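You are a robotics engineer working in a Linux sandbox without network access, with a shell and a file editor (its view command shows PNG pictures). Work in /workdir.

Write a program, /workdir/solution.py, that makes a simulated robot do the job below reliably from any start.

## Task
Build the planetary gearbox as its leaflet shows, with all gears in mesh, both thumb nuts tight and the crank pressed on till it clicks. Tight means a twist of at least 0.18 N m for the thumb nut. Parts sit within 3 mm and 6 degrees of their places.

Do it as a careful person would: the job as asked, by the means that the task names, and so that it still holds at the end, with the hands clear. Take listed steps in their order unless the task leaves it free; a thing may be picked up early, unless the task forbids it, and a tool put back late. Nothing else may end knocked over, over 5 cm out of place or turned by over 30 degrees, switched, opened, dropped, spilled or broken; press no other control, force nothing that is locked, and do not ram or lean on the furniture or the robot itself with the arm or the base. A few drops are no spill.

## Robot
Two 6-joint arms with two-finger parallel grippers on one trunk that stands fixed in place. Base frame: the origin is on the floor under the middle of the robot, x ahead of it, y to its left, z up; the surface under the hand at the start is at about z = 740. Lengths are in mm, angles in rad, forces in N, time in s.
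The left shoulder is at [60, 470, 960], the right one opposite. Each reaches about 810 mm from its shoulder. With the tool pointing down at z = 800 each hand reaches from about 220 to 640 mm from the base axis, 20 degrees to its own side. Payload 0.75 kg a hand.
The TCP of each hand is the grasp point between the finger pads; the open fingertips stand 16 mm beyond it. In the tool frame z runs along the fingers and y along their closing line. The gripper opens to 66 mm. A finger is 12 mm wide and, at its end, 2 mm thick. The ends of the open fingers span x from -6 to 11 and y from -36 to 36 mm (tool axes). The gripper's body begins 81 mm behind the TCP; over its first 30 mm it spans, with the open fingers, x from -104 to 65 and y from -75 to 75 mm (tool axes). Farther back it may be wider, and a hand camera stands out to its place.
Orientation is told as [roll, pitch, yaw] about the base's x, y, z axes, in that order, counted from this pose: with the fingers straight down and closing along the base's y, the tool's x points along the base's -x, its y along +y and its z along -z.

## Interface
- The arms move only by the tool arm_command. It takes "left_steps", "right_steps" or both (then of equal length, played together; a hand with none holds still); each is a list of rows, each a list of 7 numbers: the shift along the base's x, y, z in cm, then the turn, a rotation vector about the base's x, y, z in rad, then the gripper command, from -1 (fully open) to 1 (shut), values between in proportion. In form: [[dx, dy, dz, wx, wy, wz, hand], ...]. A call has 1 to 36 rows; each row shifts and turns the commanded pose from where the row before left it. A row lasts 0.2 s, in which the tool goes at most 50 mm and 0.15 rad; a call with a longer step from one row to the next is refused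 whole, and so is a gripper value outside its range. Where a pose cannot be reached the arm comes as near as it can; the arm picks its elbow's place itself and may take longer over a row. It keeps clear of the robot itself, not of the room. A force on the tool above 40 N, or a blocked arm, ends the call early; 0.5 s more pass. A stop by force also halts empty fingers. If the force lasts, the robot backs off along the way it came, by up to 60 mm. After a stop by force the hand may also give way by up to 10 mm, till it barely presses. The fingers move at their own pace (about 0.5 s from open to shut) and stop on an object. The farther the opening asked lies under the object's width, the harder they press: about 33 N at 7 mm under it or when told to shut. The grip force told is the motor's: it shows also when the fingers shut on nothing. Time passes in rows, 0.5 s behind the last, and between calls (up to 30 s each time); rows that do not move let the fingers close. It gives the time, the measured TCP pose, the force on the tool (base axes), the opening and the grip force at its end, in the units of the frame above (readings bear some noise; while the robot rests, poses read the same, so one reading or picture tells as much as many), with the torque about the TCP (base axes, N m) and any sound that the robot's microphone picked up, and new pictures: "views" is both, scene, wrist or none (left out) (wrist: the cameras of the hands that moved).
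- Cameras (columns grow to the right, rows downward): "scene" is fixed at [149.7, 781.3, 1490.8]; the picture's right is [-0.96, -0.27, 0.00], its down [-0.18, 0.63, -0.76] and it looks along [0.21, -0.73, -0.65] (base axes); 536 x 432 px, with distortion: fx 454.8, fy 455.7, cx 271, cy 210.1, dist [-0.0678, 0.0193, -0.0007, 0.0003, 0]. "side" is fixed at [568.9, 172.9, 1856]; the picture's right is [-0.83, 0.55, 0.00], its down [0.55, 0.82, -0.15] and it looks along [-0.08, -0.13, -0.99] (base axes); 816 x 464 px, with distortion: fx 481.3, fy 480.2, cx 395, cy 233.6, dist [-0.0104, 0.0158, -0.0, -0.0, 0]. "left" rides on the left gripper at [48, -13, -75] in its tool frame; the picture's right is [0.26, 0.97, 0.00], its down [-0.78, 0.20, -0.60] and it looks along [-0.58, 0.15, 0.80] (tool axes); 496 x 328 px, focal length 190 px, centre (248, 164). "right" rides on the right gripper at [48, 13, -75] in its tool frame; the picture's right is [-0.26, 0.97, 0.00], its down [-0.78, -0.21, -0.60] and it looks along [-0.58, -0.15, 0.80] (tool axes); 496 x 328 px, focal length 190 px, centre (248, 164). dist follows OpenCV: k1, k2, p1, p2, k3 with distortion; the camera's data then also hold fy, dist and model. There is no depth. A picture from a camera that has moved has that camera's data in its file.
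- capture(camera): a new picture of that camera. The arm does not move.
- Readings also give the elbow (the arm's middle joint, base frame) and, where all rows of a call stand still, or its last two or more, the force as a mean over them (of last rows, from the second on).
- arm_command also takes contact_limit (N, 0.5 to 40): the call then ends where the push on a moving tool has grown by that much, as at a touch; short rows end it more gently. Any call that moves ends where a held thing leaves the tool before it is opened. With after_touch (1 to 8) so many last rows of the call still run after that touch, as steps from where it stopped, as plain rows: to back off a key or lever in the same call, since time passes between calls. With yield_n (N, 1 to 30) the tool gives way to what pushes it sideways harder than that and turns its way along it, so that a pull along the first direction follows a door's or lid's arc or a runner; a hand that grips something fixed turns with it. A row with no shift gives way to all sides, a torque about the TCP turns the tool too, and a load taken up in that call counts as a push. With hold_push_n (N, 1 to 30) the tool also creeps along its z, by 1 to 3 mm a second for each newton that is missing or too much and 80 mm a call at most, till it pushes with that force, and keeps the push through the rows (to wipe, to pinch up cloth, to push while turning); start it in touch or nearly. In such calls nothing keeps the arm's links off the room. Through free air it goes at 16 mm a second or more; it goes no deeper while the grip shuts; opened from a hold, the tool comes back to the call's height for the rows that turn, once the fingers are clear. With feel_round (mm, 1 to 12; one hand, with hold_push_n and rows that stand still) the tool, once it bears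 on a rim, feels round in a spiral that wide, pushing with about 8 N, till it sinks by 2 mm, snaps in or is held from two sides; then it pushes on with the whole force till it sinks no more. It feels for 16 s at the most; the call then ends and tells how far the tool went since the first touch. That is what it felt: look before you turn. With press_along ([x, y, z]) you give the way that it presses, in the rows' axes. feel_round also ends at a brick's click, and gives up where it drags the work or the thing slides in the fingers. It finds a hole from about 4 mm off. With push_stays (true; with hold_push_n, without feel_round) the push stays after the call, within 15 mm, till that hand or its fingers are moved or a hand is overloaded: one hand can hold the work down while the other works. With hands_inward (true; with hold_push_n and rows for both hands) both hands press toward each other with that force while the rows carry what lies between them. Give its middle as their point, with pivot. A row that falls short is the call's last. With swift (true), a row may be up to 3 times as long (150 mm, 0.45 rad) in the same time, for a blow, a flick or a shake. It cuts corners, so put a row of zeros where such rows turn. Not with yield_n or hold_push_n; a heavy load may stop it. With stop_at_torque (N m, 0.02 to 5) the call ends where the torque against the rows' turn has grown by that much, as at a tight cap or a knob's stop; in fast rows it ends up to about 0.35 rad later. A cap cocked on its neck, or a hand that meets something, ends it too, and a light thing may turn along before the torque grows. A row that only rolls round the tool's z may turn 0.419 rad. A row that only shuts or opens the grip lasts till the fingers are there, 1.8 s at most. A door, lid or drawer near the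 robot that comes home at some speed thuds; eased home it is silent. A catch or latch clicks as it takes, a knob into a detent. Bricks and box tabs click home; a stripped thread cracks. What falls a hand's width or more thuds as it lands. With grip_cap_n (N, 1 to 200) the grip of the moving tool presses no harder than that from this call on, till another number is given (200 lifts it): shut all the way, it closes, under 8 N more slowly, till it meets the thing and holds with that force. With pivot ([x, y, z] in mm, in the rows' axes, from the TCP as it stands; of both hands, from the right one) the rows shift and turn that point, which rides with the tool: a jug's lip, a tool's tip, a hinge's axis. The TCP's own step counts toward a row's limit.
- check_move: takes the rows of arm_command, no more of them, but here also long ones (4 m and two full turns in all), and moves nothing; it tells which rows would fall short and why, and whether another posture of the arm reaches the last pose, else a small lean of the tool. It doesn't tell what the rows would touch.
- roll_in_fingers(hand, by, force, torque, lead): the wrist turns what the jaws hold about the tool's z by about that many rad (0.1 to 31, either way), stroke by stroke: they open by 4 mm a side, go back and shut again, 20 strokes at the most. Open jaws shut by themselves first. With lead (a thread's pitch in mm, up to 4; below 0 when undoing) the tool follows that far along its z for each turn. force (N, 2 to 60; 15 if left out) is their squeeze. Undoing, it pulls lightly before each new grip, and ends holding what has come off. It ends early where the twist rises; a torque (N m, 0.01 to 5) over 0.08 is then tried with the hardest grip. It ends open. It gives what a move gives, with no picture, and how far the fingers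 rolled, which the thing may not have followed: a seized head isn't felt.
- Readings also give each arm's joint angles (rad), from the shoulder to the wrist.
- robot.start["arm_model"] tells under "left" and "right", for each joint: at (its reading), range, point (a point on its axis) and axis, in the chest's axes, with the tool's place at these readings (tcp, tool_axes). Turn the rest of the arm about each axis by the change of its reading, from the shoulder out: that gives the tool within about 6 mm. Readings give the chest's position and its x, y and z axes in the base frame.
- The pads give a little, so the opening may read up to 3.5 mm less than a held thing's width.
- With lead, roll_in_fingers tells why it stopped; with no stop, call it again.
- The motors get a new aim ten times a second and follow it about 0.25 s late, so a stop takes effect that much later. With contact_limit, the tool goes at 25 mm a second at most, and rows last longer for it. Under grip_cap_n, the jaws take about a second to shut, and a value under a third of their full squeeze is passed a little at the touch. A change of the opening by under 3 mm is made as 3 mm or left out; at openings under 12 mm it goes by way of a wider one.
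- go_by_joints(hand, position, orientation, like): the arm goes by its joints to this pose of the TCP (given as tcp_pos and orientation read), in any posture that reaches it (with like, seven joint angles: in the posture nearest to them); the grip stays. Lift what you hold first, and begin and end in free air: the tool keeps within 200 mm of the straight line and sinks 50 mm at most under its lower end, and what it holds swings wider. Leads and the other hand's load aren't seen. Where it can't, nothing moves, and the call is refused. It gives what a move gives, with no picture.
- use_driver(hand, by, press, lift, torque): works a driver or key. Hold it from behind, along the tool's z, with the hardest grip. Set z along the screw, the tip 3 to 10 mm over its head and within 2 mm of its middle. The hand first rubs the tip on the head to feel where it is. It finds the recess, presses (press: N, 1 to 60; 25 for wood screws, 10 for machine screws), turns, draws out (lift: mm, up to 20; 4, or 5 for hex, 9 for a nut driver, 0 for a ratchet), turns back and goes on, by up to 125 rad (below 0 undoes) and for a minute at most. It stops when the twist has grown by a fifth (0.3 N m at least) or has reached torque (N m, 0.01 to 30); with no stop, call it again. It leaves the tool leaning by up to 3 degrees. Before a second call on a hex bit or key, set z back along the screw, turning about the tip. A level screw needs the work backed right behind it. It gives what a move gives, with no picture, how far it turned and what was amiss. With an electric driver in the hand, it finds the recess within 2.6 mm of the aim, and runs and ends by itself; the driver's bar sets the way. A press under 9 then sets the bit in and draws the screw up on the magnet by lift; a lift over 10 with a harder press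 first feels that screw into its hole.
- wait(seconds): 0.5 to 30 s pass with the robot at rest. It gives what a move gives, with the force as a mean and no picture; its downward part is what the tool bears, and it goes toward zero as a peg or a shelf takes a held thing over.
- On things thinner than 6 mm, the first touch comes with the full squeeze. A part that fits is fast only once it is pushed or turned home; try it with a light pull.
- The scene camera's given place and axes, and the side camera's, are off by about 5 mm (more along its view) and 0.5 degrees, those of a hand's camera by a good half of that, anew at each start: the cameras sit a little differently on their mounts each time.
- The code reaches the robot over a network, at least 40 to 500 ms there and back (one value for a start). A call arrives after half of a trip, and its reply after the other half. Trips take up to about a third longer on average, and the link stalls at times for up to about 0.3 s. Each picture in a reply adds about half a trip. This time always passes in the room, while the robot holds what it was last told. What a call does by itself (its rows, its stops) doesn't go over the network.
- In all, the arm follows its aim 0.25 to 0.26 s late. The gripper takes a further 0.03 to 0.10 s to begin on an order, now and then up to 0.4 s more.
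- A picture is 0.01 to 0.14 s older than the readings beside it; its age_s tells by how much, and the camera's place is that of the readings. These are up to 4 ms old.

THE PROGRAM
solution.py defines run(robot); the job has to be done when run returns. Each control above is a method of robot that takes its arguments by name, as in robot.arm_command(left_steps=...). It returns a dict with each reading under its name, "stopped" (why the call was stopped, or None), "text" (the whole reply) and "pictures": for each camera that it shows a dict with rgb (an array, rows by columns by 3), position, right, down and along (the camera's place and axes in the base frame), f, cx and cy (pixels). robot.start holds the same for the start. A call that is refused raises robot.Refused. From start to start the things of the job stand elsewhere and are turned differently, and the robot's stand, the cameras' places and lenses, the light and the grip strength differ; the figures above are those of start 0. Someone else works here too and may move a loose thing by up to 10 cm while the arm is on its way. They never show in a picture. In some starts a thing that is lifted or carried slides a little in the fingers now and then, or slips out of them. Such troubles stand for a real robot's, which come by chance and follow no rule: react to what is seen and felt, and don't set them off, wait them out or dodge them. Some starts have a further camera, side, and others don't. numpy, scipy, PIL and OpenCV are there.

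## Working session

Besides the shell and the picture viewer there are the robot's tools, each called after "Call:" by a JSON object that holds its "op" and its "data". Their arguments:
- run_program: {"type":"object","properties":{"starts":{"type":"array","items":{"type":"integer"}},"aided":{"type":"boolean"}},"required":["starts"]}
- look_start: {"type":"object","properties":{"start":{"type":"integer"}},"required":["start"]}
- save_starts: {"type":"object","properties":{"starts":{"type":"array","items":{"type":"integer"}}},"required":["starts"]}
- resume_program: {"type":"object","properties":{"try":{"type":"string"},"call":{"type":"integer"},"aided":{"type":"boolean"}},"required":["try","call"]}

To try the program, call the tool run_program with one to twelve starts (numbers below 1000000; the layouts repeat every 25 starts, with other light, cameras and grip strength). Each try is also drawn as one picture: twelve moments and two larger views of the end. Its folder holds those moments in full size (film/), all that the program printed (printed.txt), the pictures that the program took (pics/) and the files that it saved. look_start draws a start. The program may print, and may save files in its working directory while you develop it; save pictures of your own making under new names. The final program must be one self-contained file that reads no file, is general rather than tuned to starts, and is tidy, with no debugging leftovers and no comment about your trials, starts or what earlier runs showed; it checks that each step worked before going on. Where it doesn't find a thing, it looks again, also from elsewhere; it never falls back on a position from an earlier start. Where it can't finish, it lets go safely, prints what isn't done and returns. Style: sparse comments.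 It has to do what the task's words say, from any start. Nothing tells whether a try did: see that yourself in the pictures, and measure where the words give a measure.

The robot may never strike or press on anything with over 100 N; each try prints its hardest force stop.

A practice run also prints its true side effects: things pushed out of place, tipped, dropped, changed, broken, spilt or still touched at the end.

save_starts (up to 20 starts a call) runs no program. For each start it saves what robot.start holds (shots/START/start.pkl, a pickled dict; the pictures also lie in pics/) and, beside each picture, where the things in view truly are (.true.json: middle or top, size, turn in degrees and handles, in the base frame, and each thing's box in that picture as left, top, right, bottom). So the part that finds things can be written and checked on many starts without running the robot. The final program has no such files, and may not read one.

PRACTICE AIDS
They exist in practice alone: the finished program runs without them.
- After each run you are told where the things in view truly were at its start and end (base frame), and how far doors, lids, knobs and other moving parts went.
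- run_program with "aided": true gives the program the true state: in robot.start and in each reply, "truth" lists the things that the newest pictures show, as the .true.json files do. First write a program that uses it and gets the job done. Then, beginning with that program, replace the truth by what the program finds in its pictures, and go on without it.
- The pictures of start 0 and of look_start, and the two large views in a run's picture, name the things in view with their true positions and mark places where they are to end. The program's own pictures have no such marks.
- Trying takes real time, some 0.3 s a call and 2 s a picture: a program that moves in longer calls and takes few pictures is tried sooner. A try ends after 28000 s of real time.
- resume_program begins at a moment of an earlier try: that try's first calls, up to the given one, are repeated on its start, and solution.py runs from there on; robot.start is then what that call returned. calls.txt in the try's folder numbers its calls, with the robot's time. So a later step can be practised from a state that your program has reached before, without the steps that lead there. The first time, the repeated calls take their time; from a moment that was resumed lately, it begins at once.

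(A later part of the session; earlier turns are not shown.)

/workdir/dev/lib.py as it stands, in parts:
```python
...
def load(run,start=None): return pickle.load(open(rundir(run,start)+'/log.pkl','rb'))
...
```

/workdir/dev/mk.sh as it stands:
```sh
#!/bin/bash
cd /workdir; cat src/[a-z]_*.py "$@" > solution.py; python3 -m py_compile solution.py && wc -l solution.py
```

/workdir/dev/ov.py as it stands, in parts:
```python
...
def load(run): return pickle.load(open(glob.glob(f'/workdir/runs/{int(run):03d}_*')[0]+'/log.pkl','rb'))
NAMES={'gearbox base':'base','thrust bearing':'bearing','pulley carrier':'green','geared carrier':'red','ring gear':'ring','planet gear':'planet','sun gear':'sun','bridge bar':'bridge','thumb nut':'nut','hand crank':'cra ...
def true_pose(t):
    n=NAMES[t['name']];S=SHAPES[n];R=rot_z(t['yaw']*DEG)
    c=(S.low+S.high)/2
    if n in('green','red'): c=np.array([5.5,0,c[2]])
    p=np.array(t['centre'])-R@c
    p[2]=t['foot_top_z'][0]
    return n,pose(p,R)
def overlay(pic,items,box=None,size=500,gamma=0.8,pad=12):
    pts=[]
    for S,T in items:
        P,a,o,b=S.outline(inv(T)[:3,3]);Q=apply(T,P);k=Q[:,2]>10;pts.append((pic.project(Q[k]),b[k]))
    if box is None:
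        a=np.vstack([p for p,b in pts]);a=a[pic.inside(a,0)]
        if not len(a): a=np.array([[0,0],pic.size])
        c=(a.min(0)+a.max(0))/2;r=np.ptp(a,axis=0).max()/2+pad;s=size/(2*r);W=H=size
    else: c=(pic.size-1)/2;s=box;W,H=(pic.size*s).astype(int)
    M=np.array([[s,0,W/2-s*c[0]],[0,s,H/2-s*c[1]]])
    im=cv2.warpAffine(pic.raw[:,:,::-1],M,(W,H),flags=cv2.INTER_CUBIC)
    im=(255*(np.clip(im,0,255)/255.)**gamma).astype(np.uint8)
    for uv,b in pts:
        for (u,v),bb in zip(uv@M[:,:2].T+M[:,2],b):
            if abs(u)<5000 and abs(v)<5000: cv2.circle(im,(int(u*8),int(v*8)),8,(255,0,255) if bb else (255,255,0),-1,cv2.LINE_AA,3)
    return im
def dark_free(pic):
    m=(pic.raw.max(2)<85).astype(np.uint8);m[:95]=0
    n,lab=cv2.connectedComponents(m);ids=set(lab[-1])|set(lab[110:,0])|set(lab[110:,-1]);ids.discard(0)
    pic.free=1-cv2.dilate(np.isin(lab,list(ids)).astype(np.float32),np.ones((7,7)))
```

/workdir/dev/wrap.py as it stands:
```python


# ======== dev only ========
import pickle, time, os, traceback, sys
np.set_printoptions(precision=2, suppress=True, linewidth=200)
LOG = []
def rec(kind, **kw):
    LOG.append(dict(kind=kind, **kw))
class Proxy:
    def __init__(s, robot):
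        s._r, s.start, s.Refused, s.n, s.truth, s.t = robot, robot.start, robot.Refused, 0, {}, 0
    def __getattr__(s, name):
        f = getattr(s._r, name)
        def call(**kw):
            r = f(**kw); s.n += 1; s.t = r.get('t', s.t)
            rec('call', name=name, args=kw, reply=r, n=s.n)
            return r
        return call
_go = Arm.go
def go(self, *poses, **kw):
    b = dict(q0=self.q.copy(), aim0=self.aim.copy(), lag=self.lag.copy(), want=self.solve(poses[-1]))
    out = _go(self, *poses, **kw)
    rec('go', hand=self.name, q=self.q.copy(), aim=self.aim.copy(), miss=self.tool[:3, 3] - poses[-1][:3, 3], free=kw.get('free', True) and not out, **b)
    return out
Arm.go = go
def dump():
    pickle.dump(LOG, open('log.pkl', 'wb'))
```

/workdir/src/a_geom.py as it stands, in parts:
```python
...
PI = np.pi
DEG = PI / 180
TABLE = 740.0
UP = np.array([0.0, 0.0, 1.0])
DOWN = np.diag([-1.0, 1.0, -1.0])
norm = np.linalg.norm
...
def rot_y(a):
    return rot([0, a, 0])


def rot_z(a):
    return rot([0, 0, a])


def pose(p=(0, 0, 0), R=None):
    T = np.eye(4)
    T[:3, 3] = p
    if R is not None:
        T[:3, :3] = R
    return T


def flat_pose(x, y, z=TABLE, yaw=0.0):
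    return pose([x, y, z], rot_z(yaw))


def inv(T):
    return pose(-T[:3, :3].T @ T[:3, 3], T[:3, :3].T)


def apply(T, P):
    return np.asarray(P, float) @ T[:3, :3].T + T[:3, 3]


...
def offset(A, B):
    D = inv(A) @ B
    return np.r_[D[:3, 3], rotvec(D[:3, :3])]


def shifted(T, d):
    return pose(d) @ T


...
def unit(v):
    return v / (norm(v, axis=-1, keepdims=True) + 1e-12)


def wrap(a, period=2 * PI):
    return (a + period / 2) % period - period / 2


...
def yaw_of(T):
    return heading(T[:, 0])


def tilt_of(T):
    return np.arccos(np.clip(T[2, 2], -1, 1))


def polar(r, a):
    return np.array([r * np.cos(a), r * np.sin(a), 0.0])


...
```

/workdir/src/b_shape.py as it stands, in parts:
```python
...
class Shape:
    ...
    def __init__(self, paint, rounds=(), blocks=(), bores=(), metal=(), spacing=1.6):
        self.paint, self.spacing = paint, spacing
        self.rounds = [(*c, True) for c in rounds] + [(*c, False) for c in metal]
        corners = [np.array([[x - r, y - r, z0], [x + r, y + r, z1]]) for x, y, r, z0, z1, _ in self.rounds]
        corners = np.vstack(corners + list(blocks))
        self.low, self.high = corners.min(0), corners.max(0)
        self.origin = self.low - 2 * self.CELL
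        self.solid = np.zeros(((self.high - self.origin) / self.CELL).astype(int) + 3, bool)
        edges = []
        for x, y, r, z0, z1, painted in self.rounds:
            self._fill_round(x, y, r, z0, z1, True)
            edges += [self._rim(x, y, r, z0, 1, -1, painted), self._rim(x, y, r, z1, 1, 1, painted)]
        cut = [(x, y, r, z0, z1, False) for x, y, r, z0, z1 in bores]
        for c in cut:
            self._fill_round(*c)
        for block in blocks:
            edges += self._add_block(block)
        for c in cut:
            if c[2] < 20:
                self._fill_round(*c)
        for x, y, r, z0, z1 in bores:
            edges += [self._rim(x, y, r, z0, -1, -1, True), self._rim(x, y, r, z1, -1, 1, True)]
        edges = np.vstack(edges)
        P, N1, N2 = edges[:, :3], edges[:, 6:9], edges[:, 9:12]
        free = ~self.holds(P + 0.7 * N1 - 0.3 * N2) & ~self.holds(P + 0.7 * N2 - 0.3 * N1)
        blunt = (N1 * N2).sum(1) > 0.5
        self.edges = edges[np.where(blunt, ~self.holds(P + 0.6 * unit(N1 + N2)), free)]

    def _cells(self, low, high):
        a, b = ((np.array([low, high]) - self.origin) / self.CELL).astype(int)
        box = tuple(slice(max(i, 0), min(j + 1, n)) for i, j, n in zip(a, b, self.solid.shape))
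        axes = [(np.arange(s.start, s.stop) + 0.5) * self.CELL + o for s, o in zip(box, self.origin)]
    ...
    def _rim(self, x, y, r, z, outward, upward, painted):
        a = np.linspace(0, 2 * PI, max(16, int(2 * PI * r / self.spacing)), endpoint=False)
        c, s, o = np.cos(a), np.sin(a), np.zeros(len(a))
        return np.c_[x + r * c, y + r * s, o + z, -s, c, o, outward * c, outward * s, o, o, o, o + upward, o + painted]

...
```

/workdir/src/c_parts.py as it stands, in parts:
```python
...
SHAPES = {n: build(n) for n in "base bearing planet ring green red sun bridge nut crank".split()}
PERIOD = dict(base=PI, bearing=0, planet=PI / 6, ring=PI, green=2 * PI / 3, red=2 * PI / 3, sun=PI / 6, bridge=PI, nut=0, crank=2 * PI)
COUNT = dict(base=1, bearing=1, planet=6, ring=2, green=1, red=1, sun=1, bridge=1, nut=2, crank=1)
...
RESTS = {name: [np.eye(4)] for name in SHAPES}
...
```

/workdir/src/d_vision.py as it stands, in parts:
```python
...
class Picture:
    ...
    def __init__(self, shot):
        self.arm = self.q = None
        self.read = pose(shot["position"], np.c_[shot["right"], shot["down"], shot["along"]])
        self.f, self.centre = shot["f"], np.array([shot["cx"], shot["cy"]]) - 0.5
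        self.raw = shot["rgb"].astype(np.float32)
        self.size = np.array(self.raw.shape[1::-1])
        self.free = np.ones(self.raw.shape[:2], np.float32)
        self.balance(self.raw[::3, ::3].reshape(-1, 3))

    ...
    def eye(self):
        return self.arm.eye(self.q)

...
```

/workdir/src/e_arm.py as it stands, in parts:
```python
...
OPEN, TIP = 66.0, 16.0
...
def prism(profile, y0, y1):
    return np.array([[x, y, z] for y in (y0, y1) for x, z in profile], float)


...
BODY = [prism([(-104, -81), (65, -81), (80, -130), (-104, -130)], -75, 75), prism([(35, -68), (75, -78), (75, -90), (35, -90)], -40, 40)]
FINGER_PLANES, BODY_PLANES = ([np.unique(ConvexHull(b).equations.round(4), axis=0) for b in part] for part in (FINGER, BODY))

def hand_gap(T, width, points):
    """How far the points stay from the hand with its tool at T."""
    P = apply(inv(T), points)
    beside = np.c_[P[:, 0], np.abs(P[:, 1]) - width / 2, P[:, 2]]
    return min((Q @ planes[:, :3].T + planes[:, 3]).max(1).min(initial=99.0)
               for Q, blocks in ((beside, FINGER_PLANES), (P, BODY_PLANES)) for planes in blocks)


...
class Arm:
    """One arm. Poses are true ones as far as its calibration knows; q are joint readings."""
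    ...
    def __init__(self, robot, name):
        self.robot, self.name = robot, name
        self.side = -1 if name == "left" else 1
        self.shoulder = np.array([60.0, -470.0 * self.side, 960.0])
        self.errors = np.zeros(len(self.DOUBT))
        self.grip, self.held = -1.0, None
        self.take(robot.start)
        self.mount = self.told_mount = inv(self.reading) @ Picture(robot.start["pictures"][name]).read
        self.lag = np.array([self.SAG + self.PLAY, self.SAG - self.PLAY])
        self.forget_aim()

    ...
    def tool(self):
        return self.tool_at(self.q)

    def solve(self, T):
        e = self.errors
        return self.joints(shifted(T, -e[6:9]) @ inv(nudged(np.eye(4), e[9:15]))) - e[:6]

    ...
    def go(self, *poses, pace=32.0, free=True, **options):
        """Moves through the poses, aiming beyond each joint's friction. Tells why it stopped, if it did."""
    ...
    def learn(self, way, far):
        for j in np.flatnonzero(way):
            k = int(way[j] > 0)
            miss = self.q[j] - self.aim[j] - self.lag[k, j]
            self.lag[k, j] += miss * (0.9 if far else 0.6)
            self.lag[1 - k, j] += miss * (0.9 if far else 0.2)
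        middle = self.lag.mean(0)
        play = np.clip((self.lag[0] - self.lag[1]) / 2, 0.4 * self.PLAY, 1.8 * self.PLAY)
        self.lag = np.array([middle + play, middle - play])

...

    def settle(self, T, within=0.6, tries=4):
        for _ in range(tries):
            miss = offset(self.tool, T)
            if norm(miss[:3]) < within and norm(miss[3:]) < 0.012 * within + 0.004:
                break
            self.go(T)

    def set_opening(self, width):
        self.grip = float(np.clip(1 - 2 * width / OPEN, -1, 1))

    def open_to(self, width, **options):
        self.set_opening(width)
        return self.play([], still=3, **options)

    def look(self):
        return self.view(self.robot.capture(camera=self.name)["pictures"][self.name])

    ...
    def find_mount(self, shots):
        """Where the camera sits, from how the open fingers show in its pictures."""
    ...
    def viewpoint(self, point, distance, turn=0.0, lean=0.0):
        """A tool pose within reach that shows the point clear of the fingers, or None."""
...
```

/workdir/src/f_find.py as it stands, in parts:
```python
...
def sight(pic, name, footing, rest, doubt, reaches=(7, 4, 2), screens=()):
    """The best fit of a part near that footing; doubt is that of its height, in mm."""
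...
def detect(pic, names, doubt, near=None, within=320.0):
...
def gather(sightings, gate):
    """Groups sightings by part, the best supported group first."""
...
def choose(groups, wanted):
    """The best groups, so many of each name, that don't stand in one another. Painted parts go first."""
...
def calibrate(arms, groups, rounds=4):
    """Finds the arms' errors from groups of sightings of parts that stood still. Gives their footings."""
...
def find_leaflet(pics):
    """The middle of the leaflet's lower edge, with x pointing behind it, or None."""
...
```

View /workdir/dev/v/a.png

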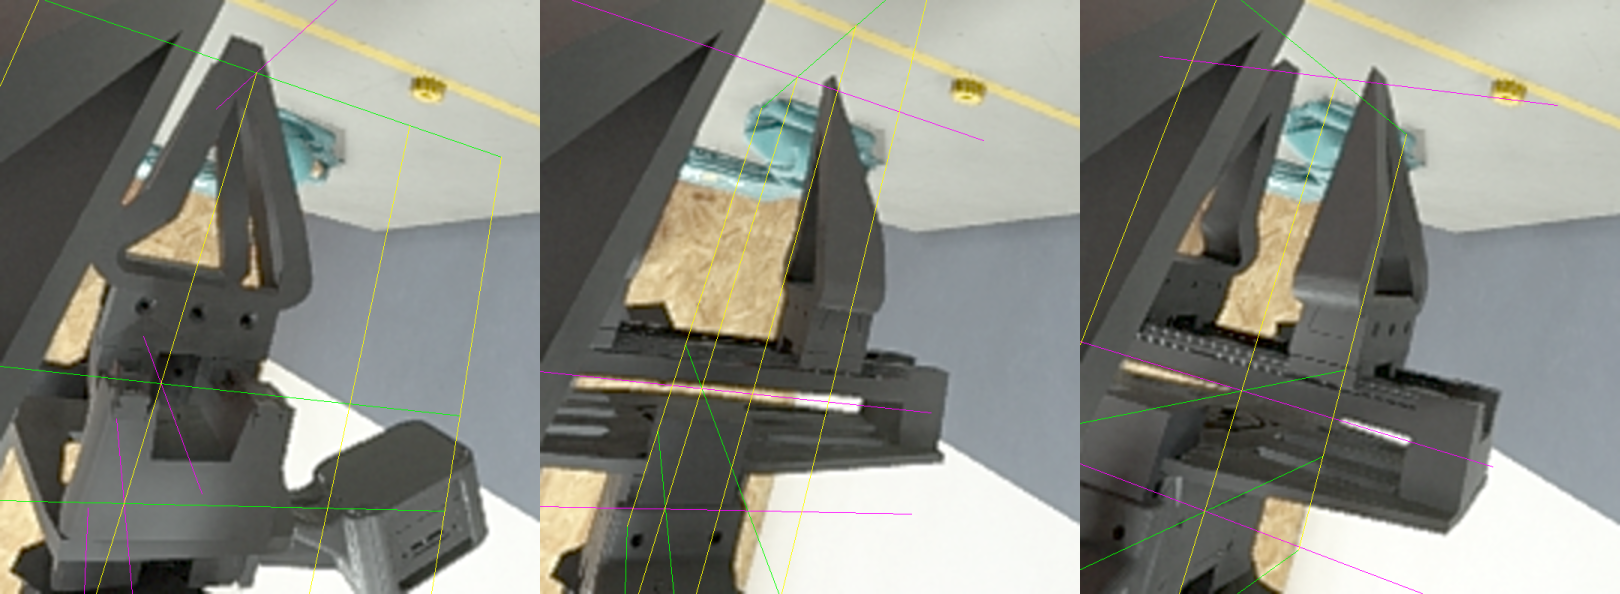

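```bash
cd /workdir; python3 - <<'E'
s=open('src/e_arm.py').read()
a=s.index('BODY = ');b=s.index('FINGER_PLANES')
s=s[:a]+'''BODY = [prism([(-40, -79), (40, -79), (40, -150), (-40, -150)], -76, 76),
        prism([(-104, -81), (-40, -81), (-40, -150), (-110, -150)], -28, 28),
        prism([(38, -70), (66, -78), (70, -130), (38, -130)], -36, 36)]
'''+s[b:]
s=s.replace('''    return min((Q @ planes[:, :3].T + planes[:, 3]).max(1).min(initial=99.0)
               for Q, blocks in ((beside, FINGER_PLANES), (P, BODY_PLANES)) for planes in blocks)
''','''    low = apply(T, np.vstack(BODY))[:, 2].min() - TABLE - 10
    return min(low, *((Q @ planes[:, :3].T + planes[:, 3]).max(1).min(initial=99.0)
                      for Q, blocks in ((beside, FINGER_PLANES), (P, BODY_PLANES)) for planes in blocks))
''')
s=s.replace('''            self.lag[k, j] += miss * (0.9 if far else 0.6)
            self.lag[1 - k, j] += miss * (0.9 if far else 0.2)''','''            self.lag[k, j] += miss * (0.8 if far else 0.5)
            self.lag[1 - k, j] += miss * (0.8 if far else 0.25)''')
a=s.index('    def settle');b=s.index('    def set_opening')
s=s[:a]+'''    def miss(self, T):
        return T[:3, 3] - self.tool[:3, 3]

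    def settle(self, T, across=0.6, height=1.2, tries=5):
        for _ in range(tries):
            miss = self.miss(T)
            if norm(miss[:2]) < across and abs(miss[2]) < height and norm(offset(self.tool, T)[3:]) < 0.012 + 0.006 * across:
                break
            self.go(T)

'''+s[b:]
open('src/e_arm.py','w').write(s)
s=open('src/b_shape.py').read()
s=s.replace('''        self.edges = edges[np.where(blunt, ~self.holds(P + 0.6 * unit(N1 + N2)), free)]
''','''        self.edges = edges[np.where(blunt, ~self.holds(P + 0.6 * unit(N1 + N2)), free)]
        sides = [self._rim(x, y, r, z, 1, 1, 0)[:, :3] for x, y, r, z0, z1, _ in self.rounds for z in np.arange(z0 + 4, z1, 6)]
        skin = np.vstack([self.edges[:, :3], *sides])
        self.skin = skin[np.unique((skin / 3).round(), axis=0, return_index=True)[1]]
''')
open('src/b_shape.py','w').write(s)
E
cat > src/g_bench.py <<'E'


# ---------------------------------------------------------------- the bench

class Trouble(Exception):
    pass


class Part:
    """A part with its pose T. Once it is built in, seat is its pose on the base."""

    def __init__(self, name, footing, rest=0):
        self.name, self.shape, self.seat = name, SHAPES[name], None
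        self.lay(footing, rest)

    def lay(self, footing, rest):
        self.T, self.rest = footing @ RESTS[self.name][rest], rest

    @property
    def footing(self):
        return self.T @ inv(RESTS[self.name][self.rest])

    @property
    def middle(self):
        return apply(self.T, (self.shape.low + self.shape.high) / 2)

    @property
    def points(self):
        return apply(self.T, self.shape.skin)


def holds(name, rest):
    """Where the fingertips can take a part: their middle, the closing direction and the width."""
    if name == "ring":
        return [(polar(48.6, a) + 10 * UP, a, 11.5) for a in np.arange(5, 360, 10) * DEG if abs(np.sin(a)) > 0.7]
    if name in ("green", "red"):
        height = 13.5 if name == "green" else 17.0
        return [(polar(10.2, a) + height * UP, a, 52.5) for a in np.arange(3) * 2 * PI / 3]
    if name == "bridge":
        return [(np.array([x, 0, 1.5]), PI / 2, 36.0) for x in (0, -20, 20)]
    if name == "crank" and rest:
        side = RESTS[name][rest][1, 2]
        return [(np.array([15.3, 5 * side, 3]), 0.0, 54.5), (np.array([0, 7 * side, 4]), PI / 2, 14.0)]
    if name == "crank":
        return [(np.array([0, 0, 3.5]), PI / 2, 24.0)]
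    height, width = dict(base=(40, 10), bearing=(1.5, 24), planet=(6, 33), sun=(16.5, 18), nut=(4, 25))[name]
    return [(height * UP, a, width) for a in np.arange(15, 180, 30 if name == "planet" else 15) * DEG]


class Grasp:
    """A way to hold a part; T is the tool's pose in the part's frame."""

    def __init__(self, arm, part, middle, closing, width, lean):
        rise = 4 * np.cos(lean) + 5.25 * abs(np.sin(lean))
        pads = pose(middle + rise * UP, rot_z(closing - PI / 2) @ DOWN @ rot_y(lean))
        self.T = inv(RESTS[part.name][part.rest]) @ pads @ pose([-2.6, 0, 4 - TIP])
        self.arm, self.width, self.lean = arm, width, lean
        self.opening = min(width + 14, OPEN)


class Bench:
    """What is on the table, and how to look at it, pick it up and put it down."""

    def __init__(self, robot):
        self.robot = robot
        self.arms = [Arm(robot, name) for name in ("left", "right")]
        self.parts, self.groups, self.leaflet = [], [], np.zeros((0, 3))
        self.active = None

    def named(self, name):
        return [part for part in self.parts if part.name == name]

    def obstacles(self, near, without=(), within=190.0):
        points = np.vstack([self.leaflet] + [part.points for part in self.parts if part not in without])
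        return points[norm(points[:, :2] - near[:2], axis=1) < within]

    def screens(self, near, without=()):
        return [(p.shape, p.T) for p in self.parts if p not in without and norm(p.middle - near) < 130]

    # ------------------------------------------------ getting about

    def use(self, arm):
        """Only one arm works at a time; the other waits at its side."""
        if self.active not in (None, arm):
            self.park(self.active)
        self.active = arm

    def park(self, arm):
        self.travel(arm, pose([300, -450 * arm.side, 940], DOWN))

    def aloft(self, arm, T, height):
        T = shifted(T, UP * max(height - T[2, 3], 0))
        for _ in range(40):
            if arm.room(T) > 0 and T[0, 3] < 610:
                break
            T = shifted(T, 6 * unit((arm.shoulder - T[:3, 3]) * [1, 1, 0]))
        return T

    def travel(self, arm, T, **options):
        """Goes to T over everything on the way."""
        a, b = arm.tool[:3, 3], T[:3, 3]
        hang, spread = TIP + 4, 60.0
        if arm.held:
            hang = max(hang, a[2] - apply(arm.tool @ arm.carried, arm.held.shape.skin)[:, 2].min())
            spread = max(spread, norm(apply(arm.carried, arm.held.shape.skin)[:, :2], axis=1).max())
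        points = np.vstack([p.points for p in self.parts if p is not arm.held] + [[*a[:2], TABLE + 25]])
        along = np.clip((points - a)[:, :2] @ (b - a)[:2] / max(norm((b - a)[:2]) ** 2, 1), 0, 1)
        beside = norm((points - a - along[:, None] * (b - a))[:, :2], axis=1)
        height = points[beside < spread + 60, 2].max() + hang + 14
        stopped = arm.go(self.aloft(arm, arm.tool, height), self.aloft(arm, T, height), T, **options)
        if stopped:
            raise Trouble(f"the {arm.name} arm was stopped on its way: {stopped}")

    # ------------------------------------------------ looking

    def scan(self, arm, points, distance=270.0):
        self.use(arm)
        arm.set_opening(OPEN)
        pics = []
        for k, point in enumerate(points):
            T = arm.viewpoint(point, distance, arm.side * (0.6 if k % 2 else 0.16), max(point[0] - 480, 0) * 0.002)
            if T is not None:
                self.travel(arm, T)
                pics.append(arm.look())
        return pics

    def sweep(self):
        pics = []
        for arm in self.arms:
            rows = [(x, 410) for x in range(290, 700, 100)] + [(x, 90) for x in range(690, 200, -100)]
            pics += self.scan(arm, [np.array([x, -arm.side * y - 20, TABLE]) for x, y in rows])
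        return pics

    def survey(self):
        """Finds all parts and the leaflet, and calibrates the arms on them."""
        for arm in self.arms:
            self.use(arm)
            arm.open_to(OPEN)
            self.park(arm)
            arm.find_mount([self.robot.start["pictures"][arm.name], arm.look().shot])
        pics, sightings = [], []
        for _ in range(3):
            new = self.sweep()
            pics += new
            sightings += [seen for pic in new for seen in detect(pic, SHAPES, 10)]
            for gate in (35, 18, 14):
                self.groups = choose(gather(sightings, gate), COUNT)
                footings = calibrate(self.arms, self.groups)
            self.parts = [Part(g[0].name, footing, g[0].rest) for g, footing in zip(self.groups, footings)]
            if len(self.parts) == sum(COUNT.values()):
                break
        sheet = find_leaflet(pics)
        ys = np.arange(-LEAFLET_HALF - 8, LEAFLET_HALF + 9, 8) if sheet is not None else np.arange(-400, 401, 8)
        face = [[0.55 * z - 3, y, z] for y in ys for z in np.arange(0, 270, 12)]
        self.leaflet = apply(flat_pose(680, 0) if sheet is None else sheet, face)

    def inspect(self, arm, part, reaches=(7, 4, 2), doubt=2.0):
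        """Looks for a loose part where it is thought to be, and notes where it is."""
        pic = arm.look()
        seen = sight(pic, part.name, part.footing, part.rest, doubt, reaches, self.screens(part.middle, [part]))
        if seen.fit.score < 0.42 or seen.fit.share < 0.3:
            return None
        part.lay(seen.T, seen.rest)
        return seen

    # ------------------------------------------------ picking and putting

    def grasps(self, part, leans=(0,)):
        """The feasible grasps of a loose part, each with a cost."""
        others, own, found = self.obstacles(part.middle, [part]), part.points, []
        for arm, (middle, closing, width), flip, lean in itertools.product(self.arms, holds(part.name, part.rest), (0, PI), leans):
            grasp = Grasp(arm, part, middle, closing + flip, width, lean * DEG)
            T = part.T @ grasp.T
            room = min(arm.room(T), arm.room(shifted(T, 45 * UP)))
            if room > 0.02 and hand_gap(T, grasp.opening, own) > 0.5:
                gap = min(hand_gap(T, grasp.opening, others), hand_gap(shifted(T, 45 * UP), OPEN, others))
                if gap > 1.5:
                    grasp.cost = 12 / gap + 0.06 / room + abs(lean) / 15 + 0.3 * abs(arm.solve(T)[5]) + 0.02 * norm(middle[:2])
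                    found.append(grasp)
        return sorted(found, key=lambda grasp: grasp.cost)

    def pick(self, part, grasp):
        """Takes the part and lifts it. False if it isn't where the grasp was planned, or isn't held."""
        arm, planned = grasp.arm, part.T
        self.use(arm)
        arm.set_opening(OPEN)
        self.travel(arm, shifted(part.T @ grasp.T, 45 * UP))
        seen = [self.inspect(arm, part)]
        if not seen[0] or norm(offset(planned, part.T)[:3]) > 15:
            return False
        arm.set_opening(grasp.opening)
        for height in (16, 0):
            target = shifted(self.levelled(part, planned) @ grasp.T, height * UP)
            arm.go(target, pace=12)
            arm.settle(target, *((0.7, 1.0) if height == 0 else (1.2, 3.0)))
            seen.append(self.inspect(arm, part, (3, 2), 1.0))
        self.groups.append([s for s in seen if s])
        arm.open_to(0)
        if abs(arm.width - grasp.width) > 5:
            self.let_go(arm, grasp.opening)
            return False
        arm.held, arm.carried = part, inv(arm.tool) @ self.levelled(part, planned)
        arm.carried[1, 3] = inv(grasp.T)[1, 3]
        return True

    def levelled(self, part, like):
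        """The part's pose, lying flat and turned as much like the given pose as its symmetry allows."""
        footing, rest = part.footing, RESTS[part.name][part.rest]
        yaw = yaw_of(like @ inv(rest))
        yaw += wrap(yaw_of(footing) - yaw, PERIOD[part.name] or 1e-9)
        return flat_pose(*footing[:3, 3], yaw) @ rest

    def let_go(self, arm, opening, rise=45.0):
        arm.open_to(opening)
        arm.held = None
        arm.go(self.aloft(arm, arm.tool, arm.tool[2, 3] + rise), pace=15)

    def check_hold(self, arm, pic, loose=1.0):
        """Refits the held part in the fingers. False if it is gone."""
        part = arm.held
        spread = np.r_[np.full(3, 1.0), 0.02, 0.02, 0.05] * loose
        fit = fit_pose(pic, [(part.shape, np.eye(4))], inv(arm.mount) @ arm.carried, spread, reaches=(5, 3, 2))
        if fit.score > 0.3:
            arm.carried = arm.mount @ fit.T
        part.T = arm.tool @ arm.carried
        return fit.score > 0.3
E
python3 - <<'E'
s=open('/workdir/src/d_vision.py').read()
s=s.replace("        self.arm = self.q = None\n","        self.shot, self.arm, self.q = shot, None, None\n")
open('/workdir/src/d_vision.py','w').write(s)
s=open('/workdir/src/e_arm.py').read()
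s=s.replace("self.grip, self.held = -1.0, None","self.grip, self.held, self.carried = -1.0, None, None")
open('/workdir/src/e_arm.py','w').write(s)
s=open('/workdir/dev/wrap.py').read()
s+='''
NAMES={'gearbox base':'base','thrust bearing':'bearing','pulley carrier':'green','geared carrier':'red','ring gear':'ring','planet gear':'planet','sun gear':'sun','bridge bar':'bridge','thumb nut':'nut','hand crank':'crank'}
def truth(name, near):
    for e in LOG[::-1][:12]:
        T=[t for t in (e.get('reply') or {}).get('truth') or [] if NAMES.get(t['name'])==name and norm(np.array(t['centre'])-near)<40]
        if T:
            t=min(T,key=lambda t:norm(np.array(t['centre'])-near));return f"{t['centre']} yaw {t['yaw']} tilt {t['tilt']} z {t['foot_top_z']}"
_fit=fit_pose
def fit_pose(pic, parts, T, spread, screens=(), *a, **kw):
    f=_fit(pic, parts, T, spread, screens, *a, **kw)
    nm=lambda s:next((n for n in SHAPES if SHAPES[n] is s),'?')
    if DEBUG[0]: rec('fit',n=PROXY[0].n,who=sys._getframe(1).f_code.co_name,parts=[(nm(s),p) for s,p in parts],T0=T,T=f.T,score=f.score,share=f.share,count=f.count,info=f.info,spread=spread,screens=[(nm(s),p) for s,p in screens],eye=pic.eye if pic.arm else None,mount=pic.arm.mount if pic.arm else None)
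    return f
DEBUG=[False];PROXY=[None]
def save_state(B,tag=''):
    keep=B.robot
    class P(pickle.Pickler):
        def persistent_id(s,o):
            if o is keep: return 'robot'
            if isinstance(o,Shape): return next(n for n in SHAPES if SHAPES[n] is o)
        def reducer_override(s,o):
            if type(o).__name__ in CLASSES and type(o) is globals()[type(o).__name__]:
                return dict,([('__cls',type(o).__name__)],),None,None,iter((k,v) for k,v in o.__dict__.items() if k!='reply')
            return NotImplemented
    P(open(f'state{keep.n}.pkl','wb')).dump(B)
CLASSES=('Bench','Job','Arm','Part','Sighting','Fit','Grasp')
def load_state(path,robot):
    class U(pickle.Unpickler):
        def persistent_load(s,i): return robot if i=='robot' else SHAPES[i]
    memo={}
    def fix(o):
        if id(o) in memo: return memo[id(o)][1]
        if isinstance(o,dict) and '__cls' in o:
            n=object.__new__(globals()[o['__cls']]);memo[id(o)]=(o,n)
            for k,v in o.items():
                if k!='__cls': setattr(n,k,fix(v))
            return n
        if isinstance(o,list): return [fix(v) for v in o]
        if isinstance(o,tuple): return tuple(fix(v) for v in o)
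        if isinstance(o,dict): return {k:fix(v) for k,v in o.items()}
        return o
    return fix(U(open(path,'rb')).load())
'''
open('/workdir/dev/wrap.py','w').write(s)
E
cat > dev/t3.py <<'E'
def run(robot):
    robot=PROXY[0]=Proxy(robot);rec('start',reply=robot.start)
    try:
        B=Bench(robot);B.survey();DEBUG[0]=True;save_state(B);print('surveyed',robot.n,len(B.parts))
        for name in 'bearing green ring planet red sun bridge nut crank'.split():
            opts=[(g.cost,p,g) for p in B.named(name) for g in B.grasps(p)[:1]]
            if not opts: print(name,'no grasp');continue
            c,p,g=min(opts,key=lambda o:o[0]);a=g.arm;n0=robot.n
            ok=B.pick(p,g);print(name,a.name,ok,'calls',robot.n-n0,'w',a.width,g.width,'off',offset(inv(g.T),a.carried) if ok else '')
            if not ok: continue
            T0=a.tool;c0=a.carried
            a.go(shifted(T0,[0,0,40]));h=B.check_hold(a,a.look());d=offset(c0,a.carried)
            print('   held',h,round(LOG[-1]['score'],2),d[:3],d[3:]/DEG,'w',a.width,truth(name,p.middle),'est',p.middle,round(tilt_of(p.T)/DEG,1))
            a.go(T0,pace=10,free=False);B.let_go(a,g.opening)
    finally: dump()
E
dev/mk.sh dev/wrap.py dev/t3.py
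```

```text
1218 solution.py
```

Call:
{"op": "run_program", "data": {"starts": [13], "aided": true}}

```text
start 13: the program ran to its end; ended at 284 s after 154 calls; force stops 0; side effects: none; picture: runs/014_start13/film.png
truly, at the start (base frame, mm): gearbox base middle [413.0, 14.0, 786.0], turned 82.0 degrees; thrust bearing middle [542.0, -314.0, 744.0], turned 108.0 degrees; pulley carrier middle [587.0, -77.0, 755.0], turned -160.0 degrees; geared carrier middle [647.0, -373.0, 756.0], turned 57.0 degrees; ring gear middle [533.0, 231.0, 750.0], turned -115.0 degrees; ring gear middle [356.0, 192.0, 750.0], turned -10.0 degrees; planet gear middle [572.0, -260.0, 747.0], turned 17.0 degrees; planet gear middle [406.0, -216.0, 747.0], turned -60.0 degrees; planet gear middle [380.0, -352.0, 747.0], turned 99.0 degrees; planet gear middle [338.0, -183.0, 747.0], turned -160.0 degrees; planet gear middle [473.0, -159.0, 747.0], turned -129.0 degrees; planet gear middle [313.0, -265.0, 747.0], turned -156.0 degrees; sun gear middle [586.0, -189.0, 758.0], turned 72.0 degrees; bridge bar middle [307.0, 22.0, 744.0], turned -86.0 degrees; thumb nut middle [612.0, 24.0, 747.0], turned 153.0 degrees; thumb nut middle [347.0, 371.0, 747.0], turned -120.0 degrees
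truly, at the end (base frame, mm): gearbox base middle [413.0, 14.0, 786.0], turned 82.0 degrees; thrust bearing middle [541.0, -314.0, 744.0], turned 107.0 degrees; pulley carrier middle [587.0, -77.0, 755.0], turned -160.0 degrees; geared carrier middle [646.0, -375.0, 756.0], turned 55.0 degrees; ring gear middle [533.0, 231.0, 750.0], turned -115.0 degrees; ring gear middle [357.0, 192.0, 750.0], turned -11.0 degrees; planet gear middle [572.0, -260.0, 747.0], turned 17.0 degrees; planet gear middle [406.0, -216.0, 747.0], turned -60.0 degrees; planet gear middle [380.0, -352.0, 747.0], turned 99.0 degrees; planet gear middle [338.0, -183.0, 747.0], turned -160.0 degrees; planet gear middle [474.0, -159.0, 747.0], turned -129.0 degrees; planet gear middle [313.0, -265.0, 747.0], turned -156.0 degrees; sun gear middle [586.0, -189.0, 758.0], turned 72.0 degrees; bridge bar middle [308.0, 22.0, 744.0], turned -86.0 degrees; thumb nut middle [612.0, 24.0, 747.0], turned 153.0 degrees; thumb nut middle [252.0, 345.0, 747.0], turned -122.0 degrees
surveyed 49 17
bearing right True calls 14 w 22.1 24 off [ 1.77  1.02 -1.31  0.   -0.   -0.  ]
   held True 0.67 [-0.62 -0.93  0.4 ] [-0.31 -1.04 -0.01] w 22.1 [539.0, -315.0, 784.0] yaw 108.0 tilt 0 z [779.0, 789.0] est [ 539.09 -315.74  782.48] 1.0
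green no grasp
ring left True calls 15 w 10.8 11.5 off [ 0.51 -0.24 -0.49  0.   -0.    0.  ]
   held True 0.76 [ 0.64 -0.45  0.09] [-0.01 -0.25 -1.68] w 10.8 [355.0, 193.0, 789.0] yaw -11.0 tilt 0 z [778.0, 799.0] est [355.67 193.49 789.71] 1.0
planet right True calls 15 w 32.1 33 off [-0.76 -0.76  0.62 -0.    0.01 -0.  ]
   held True 0.74 [ 0.37 -0.16 -0.2 ] [ 0.46 -0.98 -0.28] w 32.1 [471.0, -160.0, 787.0] yaw -129.0 tilt 0 z [779.0, 794.0] est [ 470.44 -161.71  786.57] 0.9
red right True calls 11 w 52.1 52.5 off [ 1.33  0.77 -0.21 -0.   -0.01  0.  ]
   held True 0.56 [ 0.12 -0.51  0.6 ] [ 0.62  0.19 -1.22] w 52.1 [645.0, -376.0, 795.0] yaw 55.0 tilt 1 z [778.0, 812.0] est [ 643.45 -377.84  793.41] 0.9
sun no grasp
bridge left True calls 8 w 34.8 36.0 off [ 0.03 -0.    0.55  0.   -0.   -0.  ]
   held True 0.75 [ 0.18 -0.01 -0.19] [ 0.15  0.09 -0.05] w 34.8 [306.0, 24.0, 781.0] yaw -86.0 tilt 0 z [777.0, 786.0] est [305.51  23.66 781.69] 1.0
nut left False calls 2 w 65.9 25 off 
crank right True calls 10 w 52.1 54.5 off [ 0.11 -0.96 -0.45  0.   -0.    0.  ]
   held True 0.59 [-1.91  1.15 -1.15] [1.52 1.43 2.15] w 52.1 None est [ 272.96 -109.81  792.32] 93.7
```

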